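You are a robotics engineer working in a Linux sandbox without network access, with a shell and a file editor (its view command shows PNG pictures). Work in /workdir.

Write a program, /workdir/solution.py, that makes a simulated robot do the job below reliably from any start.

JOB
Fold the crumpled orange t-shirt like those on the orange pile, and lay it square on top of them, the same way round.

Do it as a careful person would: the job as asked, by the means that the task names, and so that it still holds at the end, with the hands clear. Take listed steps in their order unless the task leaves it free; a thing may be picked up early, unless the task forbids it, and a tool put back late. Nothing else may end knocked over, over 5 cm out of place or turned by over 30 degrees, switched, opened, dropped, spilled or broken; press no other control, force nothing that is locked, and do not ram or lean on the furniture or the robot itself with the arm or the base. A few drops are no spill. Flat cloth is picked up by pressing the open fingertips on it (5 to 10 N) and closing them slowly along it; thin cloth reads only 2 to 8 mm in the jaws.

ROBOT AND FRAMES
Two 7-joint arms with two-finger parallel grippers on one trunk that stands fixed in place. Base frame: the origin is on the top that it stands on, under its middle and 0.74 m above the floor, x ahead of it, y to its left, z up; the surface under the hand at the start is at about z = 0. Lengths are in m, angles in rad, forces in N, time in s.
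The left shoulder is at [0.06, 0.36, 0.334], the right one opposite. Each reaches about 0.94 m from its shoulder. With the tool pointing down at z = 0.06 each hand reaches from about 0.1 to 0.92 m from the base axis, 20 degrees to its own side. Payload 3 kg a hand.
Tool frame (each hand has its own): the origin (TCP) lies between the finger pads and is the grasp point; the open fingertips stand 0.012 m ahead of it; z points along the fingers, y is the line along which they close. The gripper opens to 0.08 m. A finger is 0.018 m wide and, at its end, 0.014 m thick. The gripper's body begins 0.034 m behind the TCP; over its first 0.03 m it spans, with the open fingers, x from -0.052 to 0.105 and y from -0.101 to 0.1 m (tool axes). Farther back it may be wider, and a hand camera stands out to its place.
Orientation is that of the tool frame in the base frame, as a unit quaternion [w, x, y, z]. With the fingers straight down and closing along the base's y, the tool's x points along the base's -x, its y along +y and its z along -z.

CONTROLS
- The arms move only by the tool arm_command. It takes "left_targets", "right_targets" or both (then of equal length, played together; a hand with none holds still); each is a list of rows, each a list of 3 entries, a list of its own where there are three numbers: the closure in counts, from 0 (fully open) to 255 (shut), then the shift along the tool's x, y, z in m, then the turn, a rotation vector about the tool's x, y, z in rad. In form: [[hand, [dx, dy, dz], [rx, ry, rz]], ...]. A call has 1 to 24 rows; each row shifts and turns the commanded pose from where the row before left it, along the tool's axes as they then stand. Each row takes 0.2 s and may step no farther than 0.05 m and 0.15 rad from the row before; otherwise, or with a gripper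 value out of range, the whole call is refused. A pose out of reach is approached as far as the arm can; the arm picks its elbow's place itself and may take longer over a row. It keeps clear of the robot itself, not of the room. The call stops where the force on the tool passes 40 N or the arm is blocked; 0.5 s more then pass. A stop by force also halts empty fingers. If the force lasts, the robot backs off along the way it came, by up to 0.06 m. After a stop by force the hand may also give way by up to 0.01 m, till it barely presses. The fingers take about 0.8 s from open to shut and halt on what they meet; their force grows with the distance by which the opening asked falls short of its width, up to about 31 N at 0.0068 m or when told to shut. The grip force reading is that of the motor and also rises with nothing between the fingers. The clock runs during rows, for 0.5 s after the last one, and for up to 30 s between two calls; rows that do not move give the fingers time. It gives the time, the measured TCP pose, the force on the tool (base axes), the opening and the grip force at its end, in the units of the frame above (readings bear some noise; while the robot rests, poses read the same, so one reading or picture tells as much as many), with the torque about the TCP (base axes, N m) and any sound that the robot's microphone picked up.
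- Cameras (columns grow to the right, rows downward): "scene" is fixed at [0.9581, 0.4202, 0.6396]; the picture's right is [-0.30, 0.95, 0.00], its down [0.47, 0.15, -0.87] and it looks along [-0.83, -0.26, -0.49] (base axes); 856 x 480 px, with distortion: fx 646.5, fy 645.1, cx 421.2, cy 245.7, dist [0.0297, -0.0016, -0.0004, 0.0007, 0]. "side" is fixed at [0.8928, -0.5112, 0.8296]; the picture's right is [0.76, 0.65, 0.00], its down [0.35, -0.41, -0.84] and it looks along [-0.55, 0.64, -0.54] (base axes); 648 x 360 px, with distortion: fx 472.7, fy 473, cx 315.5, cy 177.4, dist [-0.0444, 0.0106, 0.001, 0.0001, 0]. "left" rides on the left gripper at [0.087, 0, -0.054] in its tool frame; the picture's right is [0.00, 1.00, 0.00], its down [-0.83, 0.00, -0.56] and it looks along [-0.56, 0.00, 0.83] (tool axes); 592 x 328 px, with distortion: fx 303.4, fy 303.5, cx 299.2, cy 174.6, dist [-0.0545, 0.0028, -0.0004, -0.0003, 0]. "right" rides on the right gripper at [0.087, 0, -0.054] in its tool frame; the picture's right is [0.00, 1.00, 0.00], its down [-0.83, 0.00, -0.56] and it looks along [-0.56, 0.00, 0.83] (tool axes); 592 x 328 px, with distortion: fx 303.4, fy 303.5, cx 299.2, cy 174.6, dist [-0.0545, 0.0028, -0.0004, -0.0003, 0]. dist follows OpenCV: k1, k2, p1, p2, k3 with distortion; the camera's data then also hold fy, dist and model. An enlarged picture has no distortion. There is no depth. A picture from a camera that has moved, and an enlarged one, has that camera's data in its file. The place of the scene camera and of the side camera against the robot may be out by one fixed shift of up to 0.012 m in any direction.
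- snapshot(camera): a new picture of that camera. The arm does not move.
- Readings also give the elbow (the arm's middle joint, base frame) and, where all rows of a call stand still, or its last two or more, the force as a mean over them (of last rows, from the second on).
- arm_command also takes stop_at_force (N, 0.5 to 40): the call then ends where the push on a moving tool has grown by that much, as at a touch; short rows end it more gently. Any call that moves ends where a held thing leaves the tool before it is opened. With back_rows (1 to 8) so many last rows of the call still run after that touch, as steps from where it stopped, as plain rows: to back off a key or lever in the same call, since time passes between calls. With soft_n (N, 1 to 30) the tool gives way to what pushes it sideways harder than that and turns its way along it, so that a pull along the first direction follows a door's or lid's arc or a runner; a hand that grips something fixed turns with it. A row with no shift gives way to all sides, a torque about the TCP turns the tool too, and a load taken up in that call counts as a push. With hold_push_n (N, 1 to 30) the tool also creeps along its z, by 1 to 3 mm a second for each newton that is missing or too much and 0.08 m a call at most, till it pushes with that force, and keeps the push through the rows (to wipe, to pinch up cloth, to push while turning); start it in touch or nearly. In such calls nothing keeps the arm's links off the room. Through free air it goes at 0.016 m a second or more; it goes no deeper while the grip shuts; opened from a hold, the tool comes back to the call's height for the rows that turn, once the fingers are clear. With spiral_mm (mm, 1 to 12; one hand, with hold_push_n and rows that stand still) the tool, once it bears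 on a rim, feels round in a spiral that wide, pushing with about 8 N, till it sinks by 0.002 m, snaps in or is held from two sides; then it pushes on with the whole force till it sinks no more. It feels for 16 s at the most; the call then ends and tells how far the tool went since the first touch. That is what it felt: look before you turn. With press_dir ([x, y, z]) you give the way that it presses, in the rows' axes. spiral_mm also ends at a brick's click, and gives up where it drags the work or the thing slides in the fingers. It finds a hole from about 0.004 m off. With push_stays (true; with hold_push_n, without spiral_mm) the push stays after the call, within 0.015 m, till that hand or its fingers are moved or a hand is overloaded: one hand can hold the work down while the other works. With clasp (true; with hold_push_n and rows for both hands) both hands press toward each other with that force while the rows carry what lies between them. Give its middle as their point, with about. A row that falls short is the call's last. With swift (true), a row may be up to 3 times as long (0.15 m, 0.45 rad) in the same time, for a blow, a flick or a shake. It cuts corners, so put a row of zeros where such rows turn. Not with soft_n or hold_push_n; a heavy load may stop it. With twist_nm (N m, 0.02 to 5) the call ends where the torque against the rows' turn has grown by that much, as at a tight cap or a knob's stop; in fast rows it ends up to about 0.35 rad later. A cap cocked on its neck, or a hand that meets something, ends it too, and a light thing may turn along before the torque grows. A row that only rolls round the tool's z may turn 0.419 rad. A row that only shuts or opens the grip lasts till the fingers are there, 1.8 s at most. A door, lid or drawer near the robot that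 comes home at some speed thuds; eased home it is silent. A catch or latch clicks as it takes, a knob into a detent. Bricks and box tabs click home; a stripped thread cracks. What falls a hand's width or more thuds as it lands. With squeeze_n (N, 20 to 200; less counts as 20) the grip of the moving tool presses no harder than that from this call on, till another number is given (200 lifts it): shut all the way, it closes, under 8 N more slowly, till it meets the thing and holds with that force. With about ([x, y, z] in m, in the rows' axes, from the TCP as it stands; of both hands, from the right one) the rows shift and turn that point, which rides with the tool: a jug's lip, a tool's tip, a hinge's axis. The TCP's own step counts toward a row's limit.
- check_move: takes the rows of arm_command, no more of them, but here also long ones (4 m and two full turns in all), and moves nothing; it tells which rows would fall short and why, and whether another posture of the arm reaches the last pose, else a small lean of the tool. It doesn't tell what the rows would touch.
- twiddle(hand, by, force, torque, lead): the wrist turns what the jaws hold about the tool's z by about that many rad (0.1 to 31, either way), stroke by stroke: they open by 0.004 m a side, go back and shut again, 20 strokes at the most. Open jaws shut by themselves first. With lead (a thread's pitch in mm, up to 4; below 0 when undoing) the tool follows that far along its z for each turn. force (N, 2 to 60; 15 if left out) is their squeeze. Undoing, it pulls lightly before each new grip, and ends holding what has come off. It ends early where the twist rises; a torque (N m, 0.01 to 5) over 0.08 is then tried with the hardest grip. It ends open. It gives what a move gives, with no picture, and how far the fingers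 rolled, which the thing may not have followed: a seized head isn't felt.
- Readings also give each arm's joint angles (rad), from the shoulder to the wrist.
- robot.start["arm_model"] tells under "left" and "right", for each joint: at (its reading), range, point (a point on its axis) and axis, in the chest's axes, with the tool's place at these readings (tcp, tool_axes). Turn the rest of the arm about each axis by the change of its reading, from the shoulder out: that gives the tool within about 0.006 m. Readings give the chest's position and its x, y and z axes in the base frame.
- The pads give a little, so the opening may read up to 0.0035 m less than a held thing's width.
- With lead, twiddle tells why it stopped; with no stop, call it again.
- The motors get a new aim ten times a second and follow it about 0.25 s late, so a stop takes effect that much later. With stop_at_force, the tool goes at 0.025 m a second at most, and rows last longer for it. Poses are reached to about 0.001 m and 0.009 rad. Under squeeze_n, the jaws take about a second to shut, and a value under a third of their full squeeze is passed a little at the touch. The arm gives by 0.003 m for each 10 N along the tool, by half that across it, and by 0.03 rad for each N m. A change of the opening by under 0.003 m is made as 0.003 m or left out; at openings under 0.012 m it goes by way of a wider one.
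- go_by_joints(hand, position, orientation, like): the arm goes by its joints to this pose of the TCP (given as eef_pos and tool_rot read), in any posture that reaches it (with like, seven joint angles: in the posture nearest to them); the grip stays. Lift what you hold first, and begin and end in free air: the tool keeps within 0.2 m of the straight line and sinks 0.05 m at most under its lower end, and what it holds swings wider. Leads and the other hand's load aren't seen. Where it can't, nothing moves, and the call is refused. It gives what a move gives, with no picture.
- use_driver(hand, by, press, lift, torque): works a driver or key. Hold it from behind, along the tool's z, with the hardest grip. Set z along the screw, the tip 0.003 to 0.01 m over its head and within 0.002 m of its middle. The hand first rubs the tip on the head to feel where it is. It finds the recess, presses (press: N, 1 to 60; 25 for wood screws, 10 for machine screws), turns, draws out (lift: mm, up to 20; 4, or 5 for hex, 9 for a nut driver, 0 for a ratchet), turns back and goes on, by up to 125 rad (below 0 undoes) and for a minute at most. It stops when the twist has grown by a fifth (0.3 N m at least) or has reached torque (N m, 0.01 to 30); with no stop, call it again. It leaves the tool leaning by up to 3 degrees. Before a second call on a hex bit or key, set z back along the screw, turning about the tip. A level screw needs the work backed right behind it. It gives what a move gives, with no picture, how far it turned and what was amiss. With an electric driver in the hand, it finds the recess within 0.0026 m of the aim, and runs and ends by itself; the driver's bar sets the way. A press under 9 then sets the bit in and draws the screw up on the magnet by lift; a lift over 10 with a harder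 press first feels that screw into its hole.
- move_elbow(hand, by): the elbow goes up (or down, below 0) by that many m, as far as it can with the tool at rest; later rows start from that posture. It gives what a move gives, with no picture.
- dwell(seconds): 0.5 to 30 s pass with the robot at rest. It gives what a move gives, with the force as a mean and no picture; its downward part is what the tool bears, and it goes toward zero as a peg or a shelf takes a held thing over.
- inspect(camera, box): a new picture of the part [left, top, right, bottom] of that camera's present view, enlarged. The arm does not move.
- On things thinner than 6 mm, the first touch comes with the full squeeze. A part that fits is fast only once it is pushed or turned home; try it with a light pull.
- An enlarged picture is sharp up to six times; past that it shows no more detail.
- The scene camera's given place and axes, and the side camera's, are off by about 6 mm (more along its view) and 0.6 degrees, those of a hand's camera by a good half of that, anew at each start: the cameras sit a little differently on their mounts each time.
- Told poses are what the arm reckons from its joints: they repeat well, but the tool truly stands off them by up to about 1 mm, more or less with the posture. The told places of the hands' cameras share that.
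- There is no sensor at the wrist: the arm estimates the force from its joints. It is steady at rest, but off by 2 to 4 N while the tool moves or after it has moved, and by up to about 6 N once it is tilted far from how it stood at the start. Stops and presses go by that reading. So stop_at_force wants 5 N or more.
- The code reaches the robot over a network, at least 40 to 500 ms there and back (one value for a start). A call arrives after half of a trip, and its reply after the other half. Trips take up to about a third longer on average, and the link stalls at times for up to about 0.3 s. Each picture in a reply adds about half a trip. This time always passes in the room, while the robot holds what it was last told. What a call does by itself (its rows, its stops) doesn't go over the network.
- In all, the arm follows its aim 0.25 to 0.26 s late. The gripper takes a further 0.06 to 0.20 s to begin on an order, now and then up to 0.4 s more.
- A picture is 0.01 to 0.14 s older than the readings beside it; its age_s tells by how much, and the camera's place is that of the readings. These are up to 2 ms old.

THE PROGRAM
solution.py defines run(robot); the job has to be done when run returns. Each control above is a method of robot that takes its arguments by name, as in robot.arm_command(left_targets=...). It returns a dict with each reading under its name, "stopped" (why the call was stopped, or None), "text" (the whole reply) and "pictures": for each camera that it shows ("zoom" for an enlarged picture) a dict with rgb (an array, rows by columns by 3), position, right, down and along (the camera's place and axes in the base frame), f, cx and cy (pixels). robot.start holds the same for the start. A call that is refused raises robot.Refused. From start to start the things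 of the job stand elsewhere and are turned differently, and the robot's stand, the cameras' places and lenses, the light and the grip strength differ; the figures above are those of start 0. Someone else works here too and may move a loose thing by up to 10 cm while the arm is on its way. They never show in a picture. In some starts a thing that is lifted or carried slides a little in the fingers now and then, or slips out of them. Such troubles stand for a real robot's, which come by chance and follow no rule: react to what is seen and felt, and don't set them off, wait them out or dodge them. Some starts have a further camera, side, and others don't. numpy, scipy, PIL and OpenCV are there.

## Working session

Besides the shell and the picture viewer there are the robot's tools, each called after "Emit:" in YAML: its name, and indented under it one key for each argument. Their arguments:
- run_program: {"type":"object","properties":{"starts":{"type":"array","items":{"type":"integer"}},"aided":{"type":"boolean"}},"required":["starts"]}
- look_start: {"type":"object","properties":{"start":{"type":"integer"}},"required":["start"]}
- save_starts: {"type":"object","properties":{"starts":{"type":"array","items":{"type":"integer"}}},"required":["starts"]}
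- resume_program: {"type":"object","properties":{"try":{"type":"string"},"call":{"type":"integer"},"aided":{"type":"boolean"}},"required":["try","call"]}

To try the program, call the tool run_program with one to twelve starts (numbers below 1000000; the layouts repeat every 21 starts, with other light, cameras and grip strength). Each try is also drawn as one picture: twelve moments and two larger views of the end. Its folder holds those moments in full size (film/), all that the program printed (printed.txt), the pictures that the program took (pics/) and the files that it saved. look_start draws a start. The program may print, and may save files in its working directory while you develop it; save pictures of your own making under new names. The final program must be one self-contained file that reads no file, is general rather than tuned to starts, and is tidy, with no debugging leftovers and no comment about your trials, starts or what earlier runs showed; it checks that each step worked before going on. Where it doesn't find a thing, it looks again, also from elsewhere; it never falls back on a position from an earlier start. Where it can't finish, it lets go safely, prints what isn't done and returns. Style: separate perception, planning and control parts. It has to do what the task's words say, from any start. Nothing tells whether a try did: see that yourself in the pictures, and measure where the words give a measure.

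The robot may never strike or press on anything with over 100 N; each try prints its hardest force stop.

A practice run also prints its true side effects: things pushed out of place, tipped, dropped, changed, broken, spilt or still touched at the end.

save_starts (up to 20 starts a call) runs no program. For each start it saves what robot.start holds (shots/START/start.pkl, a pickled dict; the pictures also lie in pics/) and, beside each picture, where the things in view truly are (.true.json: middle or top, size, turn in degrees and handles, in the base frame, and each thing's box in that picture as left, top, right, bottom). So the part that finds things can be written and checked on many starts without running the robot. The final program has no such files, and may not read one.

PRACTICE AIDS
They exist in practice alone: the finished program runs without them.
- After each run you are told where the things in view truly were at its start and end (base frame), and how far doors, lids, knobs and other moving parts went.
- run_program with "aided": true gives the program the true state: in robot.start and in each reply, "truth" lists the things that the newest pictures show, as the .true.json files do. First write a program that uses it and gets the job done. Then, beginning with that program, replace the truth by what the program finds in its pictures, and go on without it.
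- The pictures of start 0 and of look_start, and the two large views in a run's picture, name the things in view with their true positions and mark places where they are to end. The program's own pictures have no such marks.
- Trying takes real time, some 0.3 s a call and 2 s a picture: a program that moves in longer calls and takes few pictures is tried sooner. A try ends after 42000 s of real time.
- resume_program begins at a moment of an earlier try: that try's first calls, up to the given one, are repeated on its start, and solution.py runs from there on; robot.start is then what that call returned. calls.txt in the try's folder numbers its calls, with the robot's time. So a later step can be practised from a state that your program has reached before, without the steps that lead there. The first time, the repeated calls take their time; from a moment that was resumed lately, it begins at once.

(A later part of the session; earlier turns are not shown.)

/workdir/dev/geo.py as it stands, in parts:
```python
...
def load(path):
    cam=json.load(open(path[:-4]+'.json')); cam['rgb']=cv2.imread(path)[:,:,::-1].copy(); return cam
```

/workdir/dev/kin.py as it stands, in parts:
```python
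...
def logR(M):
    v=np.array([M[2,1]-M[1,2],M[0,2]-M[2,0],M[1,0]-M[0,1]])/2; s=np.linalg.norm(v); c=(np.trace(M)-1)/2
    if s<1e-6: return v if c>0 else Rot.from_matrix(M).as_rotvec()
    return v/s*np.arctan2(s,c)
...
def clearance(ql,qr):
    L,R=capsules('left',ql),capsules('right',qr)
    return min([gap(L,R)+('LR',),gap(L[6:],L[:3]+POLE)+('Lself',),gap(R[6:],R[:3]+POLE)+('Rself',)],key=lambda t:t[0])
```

```bash
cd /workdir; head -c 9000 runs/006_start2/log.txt
```

```text
===== 0 a 6 rows dt 5.9 {'left': ([0.605, -0.051, 0.148], [0.617, -0.027, 0.165]), 'right': ([0.374, -0.174, 0.148], [0.355, -0.212, 0.177])} 
CHECK {'stopped': None, 'text': "right hand would fall short: row 5 (row 5: the arm would meet the robot's body; short by 0.019 m and 0.0 rad; another posture of the arm reaches the last pose)", 'right hand would fall short': "row 5 (row 5: the arm would meet the robot's body; short by 0.019 m and 0.0 rad; another posture of the arm reaches the last pose)"} 
TEXT clock: 7.5
left_eef_pos: [0.617, -0.027, 0.1653]
left_tool_rot: [-0.125, -0.071, 0.989, 0.024]
left_wrist_force: [0.7, 0.1, 0.7]
left_moment: [0.01, -0.08, -0.1]
left_width: 0.08
left_gripper_force: 0.0
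left_joint angles: [0.209, 0.78, 0.501, 1.408, -0.236, 1.262, 0.862]
left_elbow: [0.3199, 0.2639, 0.508]
right_eef_pos: [0.3552, -0.212, 0.1766]
right_tool_rot: [0.125, -0.136, 0.983, 0.015]
right_wrist_force: [-1.6, 1.8, 0.8]
right_moment: [-0.36, -0.24, -0.04]
right_width: 0.08
right_gripper_force: 0.0
right_joint angles: [-0.565, -1.445, 1.436, 2.953, 1.571, 1.269, -0.684]
right_elbow: [-0.1599, -0.124, 0.385]
right hand out of reach, approached as far as the arm can: row 5 (row 5: the arm would meet the robot's body; short by 0.019 m and 0.0 rad)
left joints allow a turn about the tool's z of: [4.887, -1.396]
right joints allow a turn about the tool's z of: [2.618, -2.793]
chest position: [0.0002, 0.0002, 0.3339]
chest axes: [[1.0, 0.0, 0.0], [0.0, 1.0, 0.0], [0.0, 0.0, 1.0]]
===== 1 b 7 rows dt 4.3 {'right': ([0.163, -0.103, 0.075], [0.163, -0.103, 0.075])} 
CHECK {'stopped': None, 'text': 'every row is in reach', 'every row is in reach': ''} 
TEXT clock: 14.8
left_eef_pos: [0.4512, 0.2704, 0.3293]
left_tool_rot: [-0.002, 0.003, 1.0, -0.002]
left_wrist_force: [0.6, -0.7, 0.6]
left_moment: [0.16, 0.03, -0.17]
left_width: 0.08
left_gripper_force: 0.1
left_joint angles: [-0.178, -0.475, 0.375, 2.527, 0.195, 1.072, 0.059]
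left_elbow: [-0.0099, 0.3168, 0.65]
right_eef_pos: [0.1626, -0.1032, 0.0746]
right_tool_rot: [-0.283, -0.528, 0.778, -0.192]
right_wrist_force: [-1.5, 1.6, -0.8]
right_moment: [-0.11, 0.07, 0.02]
right_width: 0.08
right_gripper_force: 0.1
right_joint angles: [0.501, 0.25, 0.649, 2.621, -0.178, 1.033, 0.145]
right_elbow: [0.1609, -0.2479, 0.6242]
right joints allow a turn about the tool's z of: [1.92, -4.363]
chest position: [0.0002, 0.0002, 0.3339]
chest axes: [[1.0, 0.0001, 0.0], [-0.0001, 1.0, 0.0], [0.0, 0.0, 1.0]]
===== 2 a 7 rows dt 2.9 {'left': ([0.42, 0.208, 0.162], [0.42, 0.208, 0.162]), 'right': ([0.489, -0.049, 0.162], [0.489, -0.048, 0.162])} 
CHECK {'stopped': None, 'text': 'every row is in reach', 'every row is in reach': ''} 
TEXT clock: 21.3
left_eef_pos: [0.4201, 0.2077, 0.1617]
left_tool_rot: [-0.001, 0.667, 0.745, 0.001]
left_wrist_force: [1.7, 1.1, 0.4]
left_moment: [0.01, 0.29, -0.16]
left_width: 0.08
left_gripper_force: 0.0
left_joint angles: [0.176, -0.143, 0.237, 2.751, 0.059, 0.532, -1.101]
left_elbow: [0.0911, 0.335, 0.658]
right_eef_pos: [0.4888, -0.0484, 0.1616]
right_tool_rot: [0.012, -0.293, 0.947, 0.129]
right_wrist_force: [-0.9, 0.7, -0.9]
right_moment: [-0.08, -0.05, -0.26]
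right_width: 0.08
right_gripper_force: 0.0
right_joint angles: [0.302, 0.195, 0.293, 2.351, 0.37, 0.534, -0.326]
right_elbow: [0.1849, -0.296, 0.6289]
left joints allow a turn about the tool's z of: [2.618, -3.316]
right joints allow a turn about the tool's z of: [2.443, -4.189]
chest position: [0.0003, 0.0002, 0.3339]
chest axes: [[1.0, 0.0, 0.0], [0.0, 1.0, 0.0], [0.0, 0.0, 1.0]]
===== 3 c 12 rows dt 4.0 {'left': ([0.48, 0.675, 0.14], [0.477, 0.676, 0.167]), 'right': ([0.48, 0.485, 0.14], [0.467, 0.465, 0.173])} 
CHECK {'stopped': None, 'text': 'right hand would fall short: row 11, 12 (row 11: the arm is stretched; short by 0.006 m and 0.0 rad; no clear posture reaches the last pose from here)', 'right hand would fall short': 'row 11, 12 (row 11: the arm is stretched; short by 0.006 m and 0.0 rad; no clear posture reaches the last pose from here)'} 
TEXT clock: 27.8
left_eef_pos: [0.4774, 0.6756, 0.1669]
left_tool_rot: [-0.147, 0.754, 0.607, -0.206]
left_wrist_force: [0.1, -0.2, 0.5]
left_moment: [0.04, 0.13, -0.06]
left_width: 0.08
left_gripper_force: 0.1
left_joint angles: [-0.302, 0.408, -0.284, 1.944, -0.145, 1.251, -2.297]
left_elbow: [0.243, 0.441, 0.5919]
right_eef_pos: [0.467, 0.465, 0.1731]
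right_tool_rot: [-0.317, 0.683, -0.614, -0.236]
right_wrist_force: [-1.1, 2.3, -0.4]
right_moment: [-0.31, -0.21, 0.05]
right_width: 0.08
right_gripper_force: 0.0
right_joint angles: [0.96, 1.424, 0.449, 0.497, -0.024, 0.522, -0.798]
right_elbow: [0.2161, -0.0741, 0.307]
right hand out of reach, approached as far as the arm can: row 11 (row 11: the arm is stretched; short by 0.006 m and 0.0 rad)
left joints allow a turn about the tool's z of: [1.396, -4.887]
right joints allow a turn about the tool's z of: [2.967, -2.967]
chest position: [0.0002, 0.0002, 0.3339]
chest axes: [[1.0, 0.0, 0.0], [0.0, 1.0, 0.0], [0.0, 0.0, 1.0]]
===== 4 a 6 rows dt 2.7 {'left': ([0.291, 0.007, 0.152], [0.291, 0.008, 0.153]), 'right': ([0.504, -0.024, 0.152], [0.503, -0.023, 0.15])} 
CHECK {'stopped': None, 'text': 'every row is in reach', 'every row is in reach': ''} 
TEXT clock: 34.3
left_eef_pos: [0.2909, 0.0076, 0.1531]
left_tool_rot: [0.002, -0.103, 0.995, -0.001]
left_wrist_force: [-0.1, 0.7, 1.3]
left_moment: [-0.07, 0.03, 0.0]
left_width: 0.08
left_gripper_force: 0.1
left_joint angles: [-0.023, -0.068, 1.033, 2.658, 0.113, 0.518, 1.115]
left_elbow: [0.082, 0.2899, 0.652]
right_eef_pos: [0.5035, -0.0234, 0.15]
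right_tool_rot: [-0.115, -0.113, 0.985, 0.059]
right_wrist_force: [-1.3, 0.5, 1.0]
right_moment: [-0.14, -0.03, 0.04]
right_width: 0.08
right_gripper_force: 0.1
right_joint angles: [0.536, 0.354, 0.065, 2.072, 0.246, 0.881, 0.197]
right_elbow: [0.218, -0.2599, 0.6021]
left joints allow a turn about the tool's z of: [4.712, -1.571]
right joints allow a turn about the tool's z of: [1.92, -4.538]
chest position: [0.0003, 0.0002, 0.3339]
chest axes: [[1.0, 0.0, 0.0], [0.0, 1.0, 0.0], [0.0, 0.0, 1.0]]
===== 5 b 9 rows dt 4.9 {'right': ([0.163, -0.242, 0.03], [0.202, -0.199, 0.03])} 
CHECK {'stopped': None, 'text': "right hand would fall short: row 8, 9 (row 8: the arm would meet the robot's body; short by 0.022 m and 0.0 rad; no clear posture reaches the last pose from here)", 'right hand would fall short': "row 8, 9 (row 8: the arm would meet the robot's body; short by 0.022 m and 0.0 rad; no clear posture reaches the last pose from here)"} 
TEXT clock: 41.0
left_eef_pos: [0.4514, 0.2699, 0.3287]
left_tool_rot: [-0.001, 0.002, 1.0, -0.001]
left_wrist_force: [0.2, -0.3, 1.9]
left_moment: [0.06, -0.03, -0.03]
left_width: 0.08
left_gripper_force: 0.0
left_joint angles: [-0.12, -0.464, 0.323, 2.529, 0.166, 1.065, 0.086]
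left_elbow: [-0.0081, 0.3248, 0.652]
right_eef_pos: [0.2023, -0.1988, 0.0295]
right_tool_rot: [0.0, -0.415, 0.91, -0.002]
right_wrist_force: [0.4, 0.7, 0.5]
right_moment: [-0.02, -0.02, -0.16]
right_width: 0.08
right_gripper_force: 0.0
right_joint angles: [0.611, 0.253, -0.113, 2.878, -2.084, -0.028, 1.73]
right_elbow: [0.1949, -0.277, 0.6189]
right hand out of reach, approached as far as the arm can: row 8 (row 8: the arm would meet the robot's body; short by 0.024 m and 0.0 rad)
right joints allow a turn about the tool's z of: [0.524, -6.283]
chest position: [0.0002, 0.0002, 0.3339]
chest axes: [[1.0, 0.0, 0.0], [0.0, 1.0, 0.0], [0.0, 0.0, 1.0]]
NOT HOME [0.4513 0.2699 0.3286] [ 0.241  -0.1582  0.1109] wrist_force: [-1.5, 1.3, -0.7]
right_moment: [-0.2, -0.07, -0.04]
right_width: 0.08
right_gripper_force: 0.0
right_joint angles: [2.03, 0.459, -1.424, 2.695, -2.21, -0.578, 2.07]
right_elbow: [0.0657, -0.1891, 0.6119]
right hand out of reach, approached as far as the arm can: row 1 (row 1: joint 6, 7 at its end (1 is at the shoulder); short by 0.105 m and 0.279 rad)
left joints allow a turn about the tool's z of: [4.712, -2.618]
right joints allow a turn about the tool's z of: [0.0, -6.283]
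chest position: [0.0002, 0.0002, 0.3339]
chest axes: [[1.0, 0.0, 0.0], [0.0, 1.0, 0.0], [0.0, 0.0, 1.0]]
NOT HOME [0.4515 0.2699 0.3298] [ 0.2436 -0.1604  0.1131] ght_wrist_force: [-1.6, 1.3, 0.2]
right_moment: [-0.22, -0.05, -0.05]
right_width: 0.08
right_gripper_force: 0.1
right_joint angles: [2.04, 0.45, -1.447, 2.7, -2.215, -0.572, 2.07]
right_elbow: [0.067, -0.192, 0.6141]
right hand out of reach, approached as far as the arm can: row 1 (row 1: joint 6, 7 at its end (1 is at the shoulder); short by 0.104 m and 0.279 rad)
left joints allow a turn about the tool's z of: [4.712, -2.618]
right joints allow a turn about the tool's z of: [0.0, -6.283]
chest position: [0.0002, 0.0002, 0.3339]
chest axes: [[1.0, 0.0, 0.0], [0.0, 1.0, 0.0], [0.0, 0.0, 1.0]]
NOT HOME [0.45   0.2699 0.3295] [ 0.247  -0.1632  0.1151] ght_wrist_force: [-1.4, 1.5, 0.5]
right_moment: [-0.22, 0.04, -0.04]
right_width: 0.08
right_gripper_force: 0.1
right_jo
```

```bash
cd /workdir; cat > dev/t.py <<'E'
import sys,pickle,glob,re; sys.path.insert(0,'dev')
import numpy as np, kin
from scipy.spatial.transform import Rotation as Rot
np.set_printoptions(precision=2,suppress=True,linewidth=200)
st=pickle.load(open('shots/0/start.pkl','rb'))
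for k in ('left','right'): print(k,[(j['at'],j['range']) for j in st['arm_model'][k]['joints']] if 'joints' in st['arm_model'][k] else st['arm_model'][k])
D=[(f,r) for f in sorted(glob.glob('runs/006*/data.pkl')) for r in pickle.load(open(f,'rb'))]
s=D[62][1]['state']
for k in ('left','right'):
    q=np.array(s[k+'_joint angles']); t=s[k+'_tool_rot']; R=Rot.from_quat([*t[1:],t[0]]).as_matrix()
    print(k,q,kin.ik(k,np.array(s[k+'_eef_pos']),R)[0])
E
python3 dev/t.py
```

```text
left {'at': [-0.28414, -0.47211, -0.02007, 2.4459, -0.00995, 1.16797, -0.29706], 'range': [[-2.86234, 2.86234], [-1.72788, 1.72788], [-2.86234, 2.86234], [0.10472, 3.03687], [-2.86234, 2.86234], [-0.57596, 3.12414], [-3.64774, 2.07694]], 'point': [[0.06, 0.36, 0.0], [0.06, 0.36, 0.0], [-0.078, 0.3197, 0.2815], [-0.0079, 0.3419, 0.319], [0.3605, 0.4559, 0.2443], [0.3605, 0.4559, 0.2443], [0.4446, 0.4817, 0.1373]], 'axis': [[0.0, 0.0, -1.0], [-0.2803, 0.9599, 0.0], [0.4366, 0.1275, -0.8906], [-0.2973, 0.9547, -0.0091], [-0.8793, -0.2701, 0.3922], [-0.2936, 0.9559, 0.0001], [0.0001, -0.0001, 1.0]], 'slides': [False, False, False, False, False, False, False], 'tcp': [0.4445, 0.4817, 0.0373], 'tool_axes': [[-1.0, -0.0009, 0.0001], [-0.0009, 1.0, 0.0001], [-0.0001, 0.0001, -1.0]]}
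right {'at': [0.63286, 0.3262, 0.07418, 1.56277, -0.02496, 1.25315, 0.70983], 'range': [[-2.86234, 2.86234], [-1.72788, 1.72788], [-2.86234, 2.86234], [0.10472, 3.03687], [-2.86234, 2.86234], [-0.57596, 3.12414], [-3.64774, 2.07694]], 'point': [[0.06, -0.36, 0.0], [0.06, -0.36, 0.0], [0.1416, -0.3001, 0.2994], [0.2009, -0.2491, 0.273], [0.4981, 0.0042, 0.2316], [0.4981, 0.0042, 0.2316], [0.5649, 0.0617, 0.1246]], 'axis': [[0.0, 0.0, 1.0], [-0.5914, 0.8064, 0.0], [0.2583, 0.1895, 0.9473], [-0.6465, 0.7626, 0.0238], [0.7199, 0.62, -0.312], [-0.6526, 0.7577, 0.0], [0.0002, 0.0003, -1.0]], 'slides': [False, False, False, False, False, False, False], 'tcp': [0.5649, 0.0617, 0.0246], 'tool_axes': [[-1.0, -0.0011, -0.0002], [-0.0011, 1.0, 0.0003], [0.0002, 0.0003, -1.0]]}
left [-0.31  0.54  0.72  2.01  0.29  0.63  0.55] [-0.36  0.42 -0.   -1.97 -0.76  2.37  0.53]
right [-1.26 -0.27  1.98  2.68  0.13 -0.11  0.32] [ 0.34  0.1   0.16 -2.51 -1.43  3.    2.33]
```

```bash
cd /workdir; cat > dev/t.py <<'E'
import sys,pickle,glob,re; sys.path.insert(0,'dev')
import numpy as np, kin
from scipy.spatial.transform import Rotation as Rot
np.set_printoptions(precision=2,suppress=True,linewidth=200)
D=[(f,i,r) for f in sorted(glob.glob('runs/006*/data.pkl')) for i,r in enumerate(pickle.load(open(f,'rb')))]
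def P(k,q):
    q=np.array(q); s=1 if k=='right' else -1
    return np.array([s*q[0],q[1],s*q[2],-q[3],s*q[4],np.pi-q[5],s*q[6]+np.pi/4])
def swivel(k,q):
    p,R,Pp,Z=kin.fk(k,q); S,E,W=Pp[0],Pp[3],Pp[4]; a=(W-S)/np.linalg.norm(W-S); e=E-S; e-=a*(e@a); up=np.array([0,0,1.])-a*a[2]; up/=np.linalg.norm(up)
    return np.degrees(np.arctan2(e@np.cross(a,up),e@up))*(1 if k=='right' else -1),np.linalg.norm(W-S)
n=0
for f,i,r in D:
    s=r['state']; Q={k:P(k,s[k+'_joint angles']) for k in kin.BASE}
    err=max(np.linalg.norm(kin.fk(k,Q[k])[0]-s[k+'_eef_pos']) for k in Q)
    sw0=[swivel(k,P(k,r['q0'][k]))[0] for k in Q]
    if r['kind']!='a' or max(map(abs,sw0))>45: continue
    short={k:np.linalg.norm(r['paths'][k][-1][0]-s[k+'_eef_pos']) for k in r['paths']}
    g=kin.clearance(Q['left'],Q['right'])
    why=re.findall(r'(left|right) hand out of reach[^(]*\(row \d+: ([^;]*)',s['text'])
    print(f[9:16],i,'%.1f'%(r['dt']-0.2*len(r['paths']['left'])),'sw0',np.array(sw0).round(),'sw',np.array([swivel(k,Q[k])[0] for k in Q]).round(),'d',np.array([swivel(k,Q[k])[1] for k in Q]),'short',(np.array(list(short.values()))*1e3).round(),'gap %.3f'%g[0],g[1],g[2],[a[0]+':'+b.replace('the arm would meet','')[:24] for a,b in why],(s['stopped'] or '')[28:70],'| chk' ,'ok' if 'every' in r['check']['text'] else 'NO')
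    n+=1
    if n>75: break
print(err)
E
python3 dev/t.py
```

```text
start0/ 0 2.3 sw0 [-9.  5.] sw [-42.  11.] d [0.26 0.24] short [1. 1.] gap 0.083 (0, 2) Lself []  | chk ok
start0/ 4 1.2 sw0 [-43.  15.] sw [ 6. -8.] d [0.39 0.4 ] short [2. 1.] gap 0.091 (6, 7) LR []  | chk ok
start0/ 6 1.5 sw0 [-31. -26.] sw [-26. -43.] d [0.45 0.48] short [16. 29.] gap -0.079 (5, 8) LR ['l: the other arm', 'r: the other arm']  | chk NO
start0/ 8 -1.0 sw0 [-27. -43.] sw [-27. -43.] d [0.46 0.48] short [196. 362.] gap -0.079 (5, 8) LR ['l: the other arm', 'r: the other arm']  | chk NO
start0/ 10 -0.8 sw0 [-27. -42.] sw [-27. -42.] d [0.46 0.48] short [199.  96.] gap -0.075 (5, 8) LR ['l: the other arm', 'r: the other arm'] : the arm was blocked (arm near the other  | chk NO
start0/ 12 -1.3 sw0 [-26. -42.] sw [-26. -42.] d [0.45 0.48] short [389. 394.] gap -0.075 (5, 8) LR ['l: the other arm', 'r: the other arm'] : the arm was blocked (arm near the other  | chk NO
start0/ 14 -1.0 sw0 [-26. -42.] sw [-26. -42.] d [0.45 0.48] short [165. 164.] gap -0.075 (5, 8) LR ['l: the other arm', 'r: the other arm'] : the arm was blocked (arm near the other  | chk NO
start0/ 16 -1.0 sw0 [-26. -42.] sw [-26. -42.] d [0.45 0.48] short [245. 305.] gap -0.075 (5, 8) LR ['l: the other arm', 'r: the other arm'] : the arm was blocked (arm near the other  | chk NO
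start0/ 18 0.1 sw0 [-26. -42.] sw [-26. -42.] d [0.53 0.48] short [142. 222.] gap -0.043 (5, 8) LR ['r: the other arm']  | chk NO
start0/ 28 0.9 sw0 [-37. -24.] sw [-62. -16.] d [0.21 0.28] short [142. 165.] gap 0.051 (0, 2) Lself ['l:joint 4 at its end (1 is']  | chk NO
start0/ 32 0.7 sw0 [ 16. -30.] sw [ 37. -91.] d [0.35 0.21] short [187. 176.] gap 0.003 (0, 2) Rself ['r:joint 2, 4 at its end (1']  | chk NO
start0/ 34 1.7 sw0 [ 24. -42.] sw [ 49. -46.] d [0.53 0.53] short [1. 2.] gap 0.036 (9, 9) LR []  | chk ok
start0/ 40 1.9 sw0 [ 35. -38.] sw [ 6. 10.] d [0.51 0.42] short [1. 2.] gap -0.000 (9, 11) LR []  | chk ok
start0/ 46 0.8 sw0 [-11.  16.] sw [ 1. 65.] d [0.46 0.21] short [144. 120.] gap 0.045 (0, 2) Rself ["r: the robot's body"]  | chk NO
start0/ 48 2.2 sw0 [-8. 13.] sw [13.  3.] d [0.57 0.43] short [13.  0.] gap 0.059 (11, 11) LR ['l: the other arm']  | chk NO
start0/ 50 3.3 sw0 [-6. -9.] sw [ 8. 10.] d [0.32 0.48] short [1. 1.] gap 0.010 (11, 10) LR []  | chk ok
start0/ 56 -0.2 sw0 [-15.   2.] sw [-18.   2.] d [0.31 0.21] short [300. 152.] gap 0.080 (0, 1) Rself ['r:joint 4 at its end (1 is']  | chk NO
start0/ 58 -0.6 sw0 [-18.   2.] sw [-14.   2.] d [0.34 0.21] short [221. 279.] gap 0.080 (0, 1) Rself ["r: the robot's body"]  | chk NO
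start1/ 0 3.9 sw0 [-5.  1.] sw [ 16. -47.] d [0.44 0.34] short [1. 1.] gap 0.001 (6, 8) LR []  | chk ok
start1/ 2 2.4 sw0 [-22. -14.] sw [ 20. -14.] d [0.52 0.33] short [0. 1.] gap 0.110 (10, 9) LR []  | chk ok
start1/ 4 1.4 sw0 [-18.  -6.] sw [-0. -2.] d [0.33 0.33] short [1. 2.] gap 0.019 (6, 8) LR []  | chk ok
start1/ 6 0.0 sw0 [-17.   1.] sw [-13.   1.] d [0.4  0.21] short [406. 167.] gap 0.079 (0, 2) Rself ['r:joint 4 at its end (1 is']  | chk NO
start1/ 8 -0.6 sw0 [-13.   1.] sw [-12.   1.] d [0.39 0.21] short [325. 167.] gap 0.079 (0, 2) Rself ['r:joint 4 at its end (1 is']  | chk NO
start1/ 10 -0.0 sw0 [-16.   1.] sw [-9.  1.] d [0.43 0.21] short [325. 223.] gap 0.079 (0, 2) Rself ["r: the robot's body"]  | chk NO
start1/ 12 0.0 sw0 [-13.   1.] sw [-14.   2.] d [0.36 0.21] short [374. 278.] gap 0.079 (0, 2) Rself ["r: the robot's body"]  | chk NO
start1/ 14 0.7 sw0 [-17.   1.] sw [-13.   2.] d [0.41 0.21] short [424.  99.] gap 0.079 (0, 2) Rself ["r: the robot's body"]  | chk NO
start1/ 16 0.9 sw0 [-14.   2.] sw [-6.  1.] d [0.44 0.21] short [271. 183.] gap 0.078 (0, 2) Rself ['r:joint 4 at its end (1 is']  | chk NO
start1/ 18 -0.0 sw0 [-15.   1.] sw [-10.   1.] d [0.41 0.21] short [351. 104.] gap 0.078 (0, 2) Rself ['r:joint 4 at its end (1 is']  | chk NO
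start1/ 20 -0.3 sw0 [-13.   1.] sw [-11.   1.] d [0.37 0.21] short [268. 137.] gap 0.078 (0, 2) Rself ["r: the robot's body"]  | chk NO
start1/ 22 2.3 sw0 [-16.   1.] sw [-29.  18.] d [0.45 0.55] short [3. 2.] gap -0.014 (9, 10) LR []  | chk NO
start1/ 24 2.7 sw0 [-19. -10.] sw [4. 2.] d [0.41 0.43] short [12. 10.] gap -0.003 (9, 11) LR [] ): the force on the tool passed its limit  | chk ok
start1/ 26 1.5 sw0 [-17. -20.] sw [-0. 20.] d [0.34 0.54] short [1. 1.] gap 0.143 (11, 11) LR []  | chk ok
start1/ 28 0.5 sw0 [-31. -10.] sw [-66.  -1.] d [0.21 0.38] short [130. 169.] gap 0.050 (0, 2) Lself ["l: the robot's body"]  | chk NO
start1/ 32 3.5 sw0 [-5. 12.] sw [-29. -11.] d [0.36 0.39] short [1. 2.] gap 0.073 (6, 5) LR []  | chk ok
start1/ 34 3.0 sw0 [-40.   9.] sw [15. 12.] d [0.51 0.21] short [129. 137.] gap 0.001 (2, 2) Rself ["r: the robot's body"]  | chk NO
start1/ 36 2.6 sw0 [4. 5.] sw [10.  5.] d [0.67 0.26] short [3. 1.] gap 0.061 (2, 2) Rself []  | chk ok
start1/ 38 1.2 sw0 [-0.  9.] sw [-0.  8.] d [0.45 0.39] short [240. 290.] gap 0.125 (4, 2) Rself ['r:joint 5, 6 at its end (1']  | chk NO
start1/ 40 4.3 sw0 [-3. 13.] sw [69. -4.] d [0.57 0.45] short [37. 39.] gap 0.026 (6, 5) LR ['l: the other arm', 'r: the other arm'] : the arm was blocked (arm near the other  | chk NO
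start1/ 44 2.2 sw0 [14.  9.] sw [-14.   1.] d [0.57 0.53] short [65. 74.] gap 0.091 (4, 6) LR ['r:joint 5, 6 at its end (1']  | chk NO
start1/ 46 1.1 sw0 [11.  1.] sw [11.  0.] d [0.35 0.43] short [304. 182.] gap 0.134 (6, 5) LR ['r:joint 5, 6 at its end (1']  | chk NO
start1/ 48 0.3 sw0 [23. 21.] sw [23. 21.] d [0.29 0.58] short [399. 362.] gap 0.041 (9, 9) LR ['r:joint 5, 6 at its end (1']  | chk NO
start2/ 0 4.7 sw0 [-11.  18.] sw [ 20. -81.] d [0.64 0.24] short [32. 51.] gap 0.003 (0, 2) Rself ["r: the robot's body"]  | chk NO
start2/ 2 1.5 sw0 [-12.  -6.] sw [-2.  3.] d [0.31 0.43] short [0. 1.] gap 0.126 (11, 9) LR []  | chk ok
start2/ 4 1.5 sw0 [-8.  3.] sw [-3.  1.] d [0.33 0.5 ] short [1. 2.] gap 0.072 (8, 5) LR []  | chk ok
start2/ 6 2.0 sw0 [-10. -25.] sw [-14.  -2.] d [0.28 0.38] short [210. 105.] gap 0.141 (4, 2) Lself ['r:joint 6 at its end (1 is']  | chk NO
start2/ 8 1.5 sw0 [-8. -4.] sw [-17.   8.] d [0.31 0.44] short [424. 148.] gap 0.172 (0, 2) Lself ['r:joint 5, 6 at its end (1']  | chk NO
start2/ 10 0.9 sw0 [-11.   3.] sw [-6.  2.] d [0.34 0.38] short [149. 174.] gap 0.171 (4, 0) Rself ['r:joint 3, 7 at its end (1']  | chk NO
start2/ 12 1.8 sw0 [  9. -23.] sw [ 39. -24.] d [0.37 0.4 ] short [294. 155.] gap 0.176 (3, 2) Lself ['r:joint 6, 7 at its end (1']  | chk NO
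start2/ 14 0.4 sw0 [25. 12.] sw [28. 11.] d [0.31 0.34] short [211. 139.] gap 0.125 (4, 2) Rself ['r:joint 6, 7 at its end (1']  | chk NO
start2/ 18 0.5 sw0 [31. -1.] sw [32. -1.] d [0.33 0.38] short [207. 255.] gap 0.153 (4, 2) Lself ['r:joint 6, 7 at its end (1']  | chk NO
start2/ 20 3.0 sw0 [36. -8.] sw [-32.  -4.] d [0.32 0.42] short [194. 211.] gap 0.162 (0, 2) Lself ['r:joint 6, 7 at its end (1']  | chk NO
start2/ 22 0.8 sw0 [-39.  -8.] sw [-47.  -5.] d [0.31 0.38] short [289. 118.] gap 0.118 (6, 6) LR ['r:joint 5, 6 at its end (1']  | chk NO
start2/ 24 1.4 sw0 [-36.  -4.] sw [-29.  -3.] d [0.31 0.39] short [382. 145.] gap 0.115 (9, 6) LR ['r:joint 5, 6 at its end (1']  | chk NO
start2/ 26 2.0 sw0 [-24. -18.] sw [  9. -13.] d [0.33 0.35] short [246. 342.] gap 0.101 (2, 2) Rself ['r:joint 6, 7 at its end (1']  | chk NO
start2/ 28 1.7 sw0 [ 17. -11.] sw [ 50. -12.] d [0.44 0.38] short [189. 158.] gap 0.127 (2, 2) Rself ['r:joint 6, 7 at its end (1']  | chk NO
start2/ 34 0.7 sw0 [ 40. -17.] sw [ 32. -12.] d [0.38 0.27] short [237.  64.] gap 0.068 (2, 2) Rself ['r:joint 1, 6 at its end (1']  | chk NO
start2/ 38 4.5 sw0 [ 10. -12.] sw [-61.   5.] d [0.27 0.38] short [215. 103.] gap 0.104 (0, 2) Lself ['r:joint 6, 7 at its end (1']  | chk NO
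start2/ 42 1.6 sw0 [-21.   0.] sw [ 18. -16.] d [0.58 0.39] short [120. 136.] gap 0.144 (4, 2) Rself ['r:joint 6, 7 at its end (1']  | chk NO
start2/ 44 1.8 sw0 [ -7. -27.] sw [ 7. 21.] d [0.39 0.32] short [1. 2.] gap 0.065 (11, 11) LR []  | chk ok
start2/ 46 0.1 sw0 [-21.   2.] sw [-26.   1.] d [0.33 0.37] short [357.  84.] gap 0.161 (4, 2) Lself ['r:joint 3, 7 at its end (1']  | chk NO
start2/ 48 0.2 sw0 [-19.   0.] sw [-24.   0.] d [0.25 0.4 ] short [223. 161.] gap 0.111 (0, 2) Lself ['r:joint 3, 6, 7 at its end']  | chk NO
start2/ 50 0.5 sw0 [-22.   2.] sw [-16.   2.] d [0.4  0.36] short [312. 131.] gap 0.152 (4, 0) Rself ['r:joint 3, 7 at its end (1']  | chk NO
start20 0 1.1 sw0 [-9.  4.] sw [-36.  -7.] d [0.49 0.48] short [2. 3.] gap 0.067 (8, 3) LR []  | chk ok
start20 2 1.9 sw0 [-15.   0.] sw [-7.  1.] d [0.42 0.34] short [3. 1.] gap 0.040 (9, 11) LR []  | chk ok
start20 4 0.5 sw0 [23. -5.] sw [55. -1.] d [0.21 0.29] short [213. 138.] gap 0.018 (0, 2) Lself ["l: the robot's body"]  | chk NO
start20 16 2.5 sw0 [ 16. -41.] sw [ -2. -81.] d [0.4  0.21] short [194. 137.] gap 0.015 (0, 2) Rself ["r: the robot's body"]  | chk NO
start20 20 1.2 sw0 [ 9. 18.] sw [ 1. 22.] d [0.5  0.37] short [3. 1.] gap 0.007 (9, 9) LR []  | chk ok
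start20 22 1.4 sw0 [10.  8.] sw [-5. 13.] d [0.72 0.34] short [169. 118.] gap 0.099 (2, 2) Rself ['l:the arm is stretched']  | chk NO
start20 24 -0.5 sw0 [4. 3.] sw [0. 4.] d [0.28 0.53] short [341. 268.] gap 0.055 (6, 6) LR ['r:joint 5, 6 at its end (1']  | chk NO
start20 26 0.8 sw0 [-5.  6.] sw [-3. 18.] d [0.34 0.46] short [141. 208.] gap 0.190 (6, 6) LR ['r:joint 5, 6 at its end (1']  | chk NO
start20 28 -0.5 sw0 [-4. 19.] sw [-4. 21.] d [0.37 0.45] short [351. 173.] gap 0.190 (6, 6) LR ['r:joint 5, 6 at its end (1']  | chk NO
start20 30 5.1 sw0 [-8. 14.] sw [53.  1.] d [0.6  0.44] short [125. 155.] gap 0.186 (0, 4) Rself ['r:joint 5, 6 at its end (1']  | chk NO
start20 36 2.9 sw0 [14. 20.] sw [39.  0.] d [0.68 0.42] short [136. 133.] gap 0.191 (4, 6) LR ['r:joint 5, 6 at its end (1']  | chk NO
start20 38 0.0 sw0 [-26.   3.] sw [-41.  35.] d [0.3  0.41] short [214.  67.] gap 0.127 (4, 2) Lself ['r:joint 6, 7 at its end (1']  | chk NO
start20 40 2.2 sw0 [-15.  14.] sw [ 8. -6.] d [0.44 0.42] short [1. 2.] gap 0.040 (0, 4) Rself []  | chk ok
start20 42 -0.8 sw0 [-21.   6.] sw [-27.   7.] d [0.32 0.39] short [385. 122.] gap 0.129 (4, 2) Rself ['r:joint 5, 6 at its end (1']  | chk NO
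0.00044053715078967254
```

```bash
cd /workdir
cat > dev/t.py <<'E'
import sys,pickle,glob,re; sys.path.insert(0,'dev')
import numpy as np, kin
from scipy.spatial.transform import Rotation as Rot
np.set_printoptions(precision=2,suppress=True,linewidth=200)
D=[(f,i,r) for f in sorted(glob.glob('runs/006*/data.pkl')) for i,r in enumerate(pickle.load(open(f,'rb')))]
def P(k,q):
    q=np.array(q); s=1 if k=='right' else -1
    return np.array([s*q[0],q[1],s*q[2],-q[3],s*q[4],np.pi-q[5],s*q[6]+np.pi/4])
def swivel(k,q):
    p,R,Pp,Z=kin.fk(k,q); S,E,W=Pp[0],Pp[3],Pp[4]; a=(W-S)/np.linalg.norm(W-S); e=E-S; e-=a*(e@a); up=np.array([0,0,1.])-a*a[2]; up/=np.linalg.norm(up)
    return np.degrees(np.arctan2(e@np.cross(a,up),e@up))*(1 if k=='right' else -1),np.linalg.norm(W-S)
def track(k,q,pos,R):
    for it in range(30):
        p,Rq,Pp,Z=kin.fk(k,q); e=np.r_[pos-p,0.3*kin.logR(R@Rq.T)]
        if np.abs(e).max()<3e-4: break
        J=np.vstack([np.cross(Z,p-Pp).T,0.3*Z.T]); q=q+J.T@np.linalg.solve(J@J.T+1e-4*np.eye(6),e*min(1,0.03/np.linalg.norm(e)))
    return q
out=[]
for f,i,r in D:
    s=r['state']
    for k in r['paths']:
        if np.linalg.norm(r['paths'][k][-1][0]-s[k+'_eef_pos'])>0.005: continue
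        q=q0=P(k,r['q0'][k]); dmin=1; q6=9
        for p,R,g in r['paths'][k]: q=track(k,q,p,R); dmin=min(dmin,swivel(k,q)[1]); q6=min(q6,np.pi-q[5])
        qe=P(k,s[k+'_joint angles'])
        out.append((swivel(k,q0)[0],swivel(k,q)[0],swivel(k,qe)[0],dmin,q6,r['dt']-0.2*len(r['paths'][k]),'abc'.index(r['kind']),k=='right',*s[k+'_joint angles']))
out=np.array(out); print(len(out)); ok=(out[:,3]>0.245)&(out[:,4]>0.3); e=out[:,2]-out[:,1]
print('comfortable',ok.sum(),'abs err pct',np.percentile(abs(e[ok]),[50,75,90,97]),'real swivel',np.percentile(abs(out[ok,2]),[50,75,90,97]),'pred',np.percentile(abs(out[ok,1]),[50,75,90,97]))
print(np.linalg.lstsq(np.c_[out[ok,:2],np.ones(ok.sum())],out[ok,2],rcond=None)[0])
print(out[ok&(abs(e)>20)][:25])
print('C trials')
for f,i,r in D:
    s=r['state']
    if r['kind']=='c' and min(r['q0'][k][5] for k in r['q0'])>0.6:
        Q={k:P(k,s[k+'_joint angles']) for k in kin.BASE}; g=kin.clearance(Q['left'],Q['right']); why=re.findall(r'(left|right) hand out of reach[^(]*\(row \d+: ([^;]*)',s['text'])
        if np.linalg.norm(r['paths']['right'][-1][0]-s['right_eef_pos'])<0.08: print(f[9:16],i,r['paths']['right'][-1][0],'short %.3f'%np.linalg.norm(r['paths']['right'][-1][0]-s['right_eef_pos']),'d',np.array([swivel(k,Q[k])[1] for k in Q]).round(3).tolist(),'sw',np.array([swivel(k,Q[k])[0] for k in Q]).round(),'gap %.3f'%g[0],g[1],g[2],[a[0]+':'+b.replace('the arm would meet','')[:24] for a,b in why])
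E
python3 dev/t.py
```

```text
182
comfortable 138 abs err pct [ 0.71  7.3  41.6  71.07] real swivel [22.64 39.06 52.7  71.97] pred [23.54 39.86 61.97 90.12]
[0.05 0.66 0.58]
[[-42.49 -94.28 -67.94   0.25   1.38   2.     1.     1.     0.58  -1.44   0.78   2.98   0.77   1.55   0.86]
 [ 24.1  -23.87  48.73   0.41   0.94   1.7    0.     0.    -0.84   0.93   1.21   1.98  -0.74   1.05  -0.5 ]
 [ 52.19  47.63   1.93   0.25   0.77   2.9    1.     1.     0.19   0.23   0.14   2.94   0.84  -0.04  -0.63]
 [ 59.6   86.83  -6.99   0.4    1.22   2.7    2.     1.     0.96   0.81  -0.17   1.42   0.94   1.28  -1.37]
 [-10.22 -44.36  16.4    0.33   1.18   3.5    1.     1.     1.83  -0.57  -0.47   2.69  -0.14   1.68   1.77]
 [ 59.57  75.9    4.22   0.39   0.32   3.1    2.     1.     1.13   1.02   0.09   1.18   1.36   0.39  -1.17]
 [-13.28   6.85  32.02   0.31   1.15   4.3    2.     0.     0.01  -0.74  -0.74   2.71  -0.55   1.51  -1.96]
 [-58.48 -57.49   8.67   0.35   1.47   2.9    1.     1.     0.5    0.25   0.65   2.62  -0.18   1.03   0.14]
 [ 98.35 137.84  79.96   0.41   1.97   1.     2.     0.    -1.71   1.4    1.52   2.31  -0.94   1.68  -1.3 ]
 [-61.45  33.08 -30.19   0.4    1.47   2.     2.     0.     0.4    0.67  -0.95   2.04   0.14   1.36  -2.18]
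 [-24.48   2.67  63.3    0.32   1.12   4.     2.     0.     0.37  -1.13  -1.07   2.63  -0.72   1.77  -1.66]
 [ 18.3   -1.31  22.47   0.36   0.57   1.2    0.     1.     1.75  -0.39  -1.63   2.53  -0.64   0.69  -0.41]
 [-24.59  31.53  72.3    0.4    0.97   3.2    0.     0.     2.86  -1.32  -1.76   1.58  -1.06   1.41  -0.96]
 [-60.33 -74.78 -52.01   0.38   1.11   2.1    0.     0.    -1.2   -1.02   1.96   1.87   1.07   0.84   0.09]
 [-39.25 -24.68  22.27   0.43   1.     2.4    0.     0.     0.19   0.76   0.58   1.54  -0.17   1.03  -0.61]
 [ 57.22  90.53  14.41   0.41   1.53   2.2    2.     0.     0.21  -0.3   -0.91   2.46  -0.54   1.7   -1.74]
 [ 24.36  41.55  -2.     0.37   0.48   2.3    2.     1.     1.01   0.74  -0.05   1.58   1.04   0.75  -1.59]
 [-73.62 -84.56  10.32   0.36   1.32   3.7    0.     0.     0.41   0.41   0.47   2.2   -0.44   0.34   0.83]
 [-78.72 -99.41 -54.19   0.25   1.17   1.8    0.     1.    -0.83  -0.98   1.83   2.49   1.74   0.51   0.7 ]]
C trials
start0/ 3 [0.48 0.39 0.14] short 0.004 d [0.549, 0.67] sw [17.  7.] gap 0.160 (11, 11) LR []
start0/ 19 [0.48 0.48 0.14] short 0.066 d [0.554, 0.719] sw [-44. 141.] gap 0.030 (4, 8) LR ['r:the arm is stretched']
start0/ 23 [0.48 0.39 0.14] short 0.005 d [0.568, 0.675] sw [30. 31.] gap 0.132 (11, 11) LR []
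start0/ 27 [0.23 0.24 0.27] short 0.003 d [0.247, 0.544] sw [-4. 26.] gap 0.054 (3, 2) Lself []
start0/ 35 [0.48 0.48 0.14] short 0.050 d [0.619, 0.719] sw [ 81. -52.] gap 0.129 (2, 5) LR ['r:the arm is stretched']
start0/ 43 [0.43 0.44 0.14] short 0.005 d [0.497, 0.691] sw [ -4. -52.] gap 0.092 (2, 5) LR []
start0/ 47 [0.43 0.24 0.14] short 0.003 d [0.417, 0.641] sw [-0. -7.] gap 0.096 (6, 11) LR []
start0/ 51 [0.48 0.48 0.14] short 0.028 d [0.56, 0.719] sw [  83. -143.] gap 0.172 (9, 11) LR ['r:the arm is stretched']
start1/ 3 [0.43 0.39 0.14] short 0.005 d [0.495, 0.646] sw [ 0. 26.] gap 0.161 (11, 9) LR []
start1/ 23 [0.43 0.24 0.14] short 0.003 d [0.392, 0.671] sw [ 1. 27.] gap 0.107 (11, 11) LR []
start1/ 27 [0.43 0.24 0.14] short 0.004 d [0.452, 0.603] sw [-3. 23.] gap 0.158 (11, 11) LR []
start1/ 31 [0.38 0.44 0.14] short 0.003 d [0.481, 0.675] sw [-10.   4.] gap 0.121 (2, 5) LR []
start2/ 3 [0.48 0.48 0.14] short 0.041 d [0.534, 0.719] sw [-6. 26.] gap 0.123 (6, 9) LR ['r:the arm is stretched']
start20 3 [0.23 0.39 0.27] short 0.034 d [0.359, 0.581] sw [79. 15.] gap -0.001 (2, 9) LR ['r: the other arm']
start20 7 [0.43 0.24 0.14] short 0.002 d [0.439, 0.582] sw [ 80. -41.] gap 0.135 (11, 11) LR []
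start20 11 [0.28 0.29 0.27] short 0.001 d [0.355, 0.531] sw [-17.  20.] gap 0.058 (2, 9) LR []
start20 15 [0.43 0.44 0.14] short 0.005 d [0.51, 0.69] sw [-30. -43.] gap 0.088 (6, 9) LR []
start20 19 [0.23 0.39 0.27] short 0.023 d [0.342, 0.544] sw [63.  6.] gap 0.014 (1, 9) LR ['r: the other arm']
start7/ 3 [0.28 0.39 0.27] short 0.003 d [0.342, 0.621] sw [  7. -47.] gap 0.036 (2, 9) LR []
start7/ 7 [0.43 0.29 0.14] short 0.001 d [0.463, 0.63] sw [12. 36.] gap 0.116 (11, 11) LR []
start7/ 11 [0.18 0.44 0.27] short 0.066 d [0.4, 0.618] sw [ 19. -43.] gap 0.013 (2, 9) LR ['r: the other arm']
start7/ 15 [0.28 0.48 0.27] short 0.064 d [0.507, 0.657] sw [ 43. -31.] gap 0.043 (2, 9) LR ['r: the other arm']
start7/ 19 [0.23 0.44 0.27] short 0.018 d [0.396, 0.603] sw [14. 21.] gap 0.021 (2, 9) LR ['r: the other arm']
start7/ 23 [0.43 0.44 0.14] short 0.001 d [0.485, 0.683] sw [-18.  29.] gap 0.154 (11, 11) LR []
start7/ 27 [0.43 0.29 0.14] short 0.003 d [0.411, 0.611] sw [-3. -2.] gap 0.136 (11, 11) LR []
start7/ 35 [0.23 0.29 0.27] short 0.003 d [0.279, 0.509] sw [ 55. -36.] gap 0.039 (3, 2) Lself []
start7/ 39 [0.28 0.29 0.27] short 0.001 d [0.33, 0.6] sw [ 32. -40.] gap 0.088 (3, 2) Lself []
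start7/ 43 [0.28 0.29 0.27] short 0.001 d [0.352, 0.583] sw [-23. -33.] gap 0.080 (2, 9) LR []
start7/ 47 [0.23 0.44 0.27] short 0.066 d [0.428, 0.625] sw [ 29. -41.] gap 0.020 (2, 9) LR ['r: the other arm']
start7/ 51 [0.23 0.29 0.27] short 0.004 d [0.323, 0.558] sw [ 31. -42.] gap 0.053 (2, 9) LR []
start7/ 55 [0.43 0.24 0.14] short 0.002 d [0.473, 0.591] sw [  8. -45.] gap 0.126 (11, 11) LR []
start7/ 59 [0.48 0.48 0.14] short 0.053 d [0.53, 0.719] sw [  2. 130.] gap 0.120 (6, 9) LR ['r:the arm is stretched']
start8/ 7 [0.28 0.48 0.27] short 0.033 d [0.395, 0.686] sw [-12.  34.] gap 0.040 (2, 9) LR ['r: the other arm']
```

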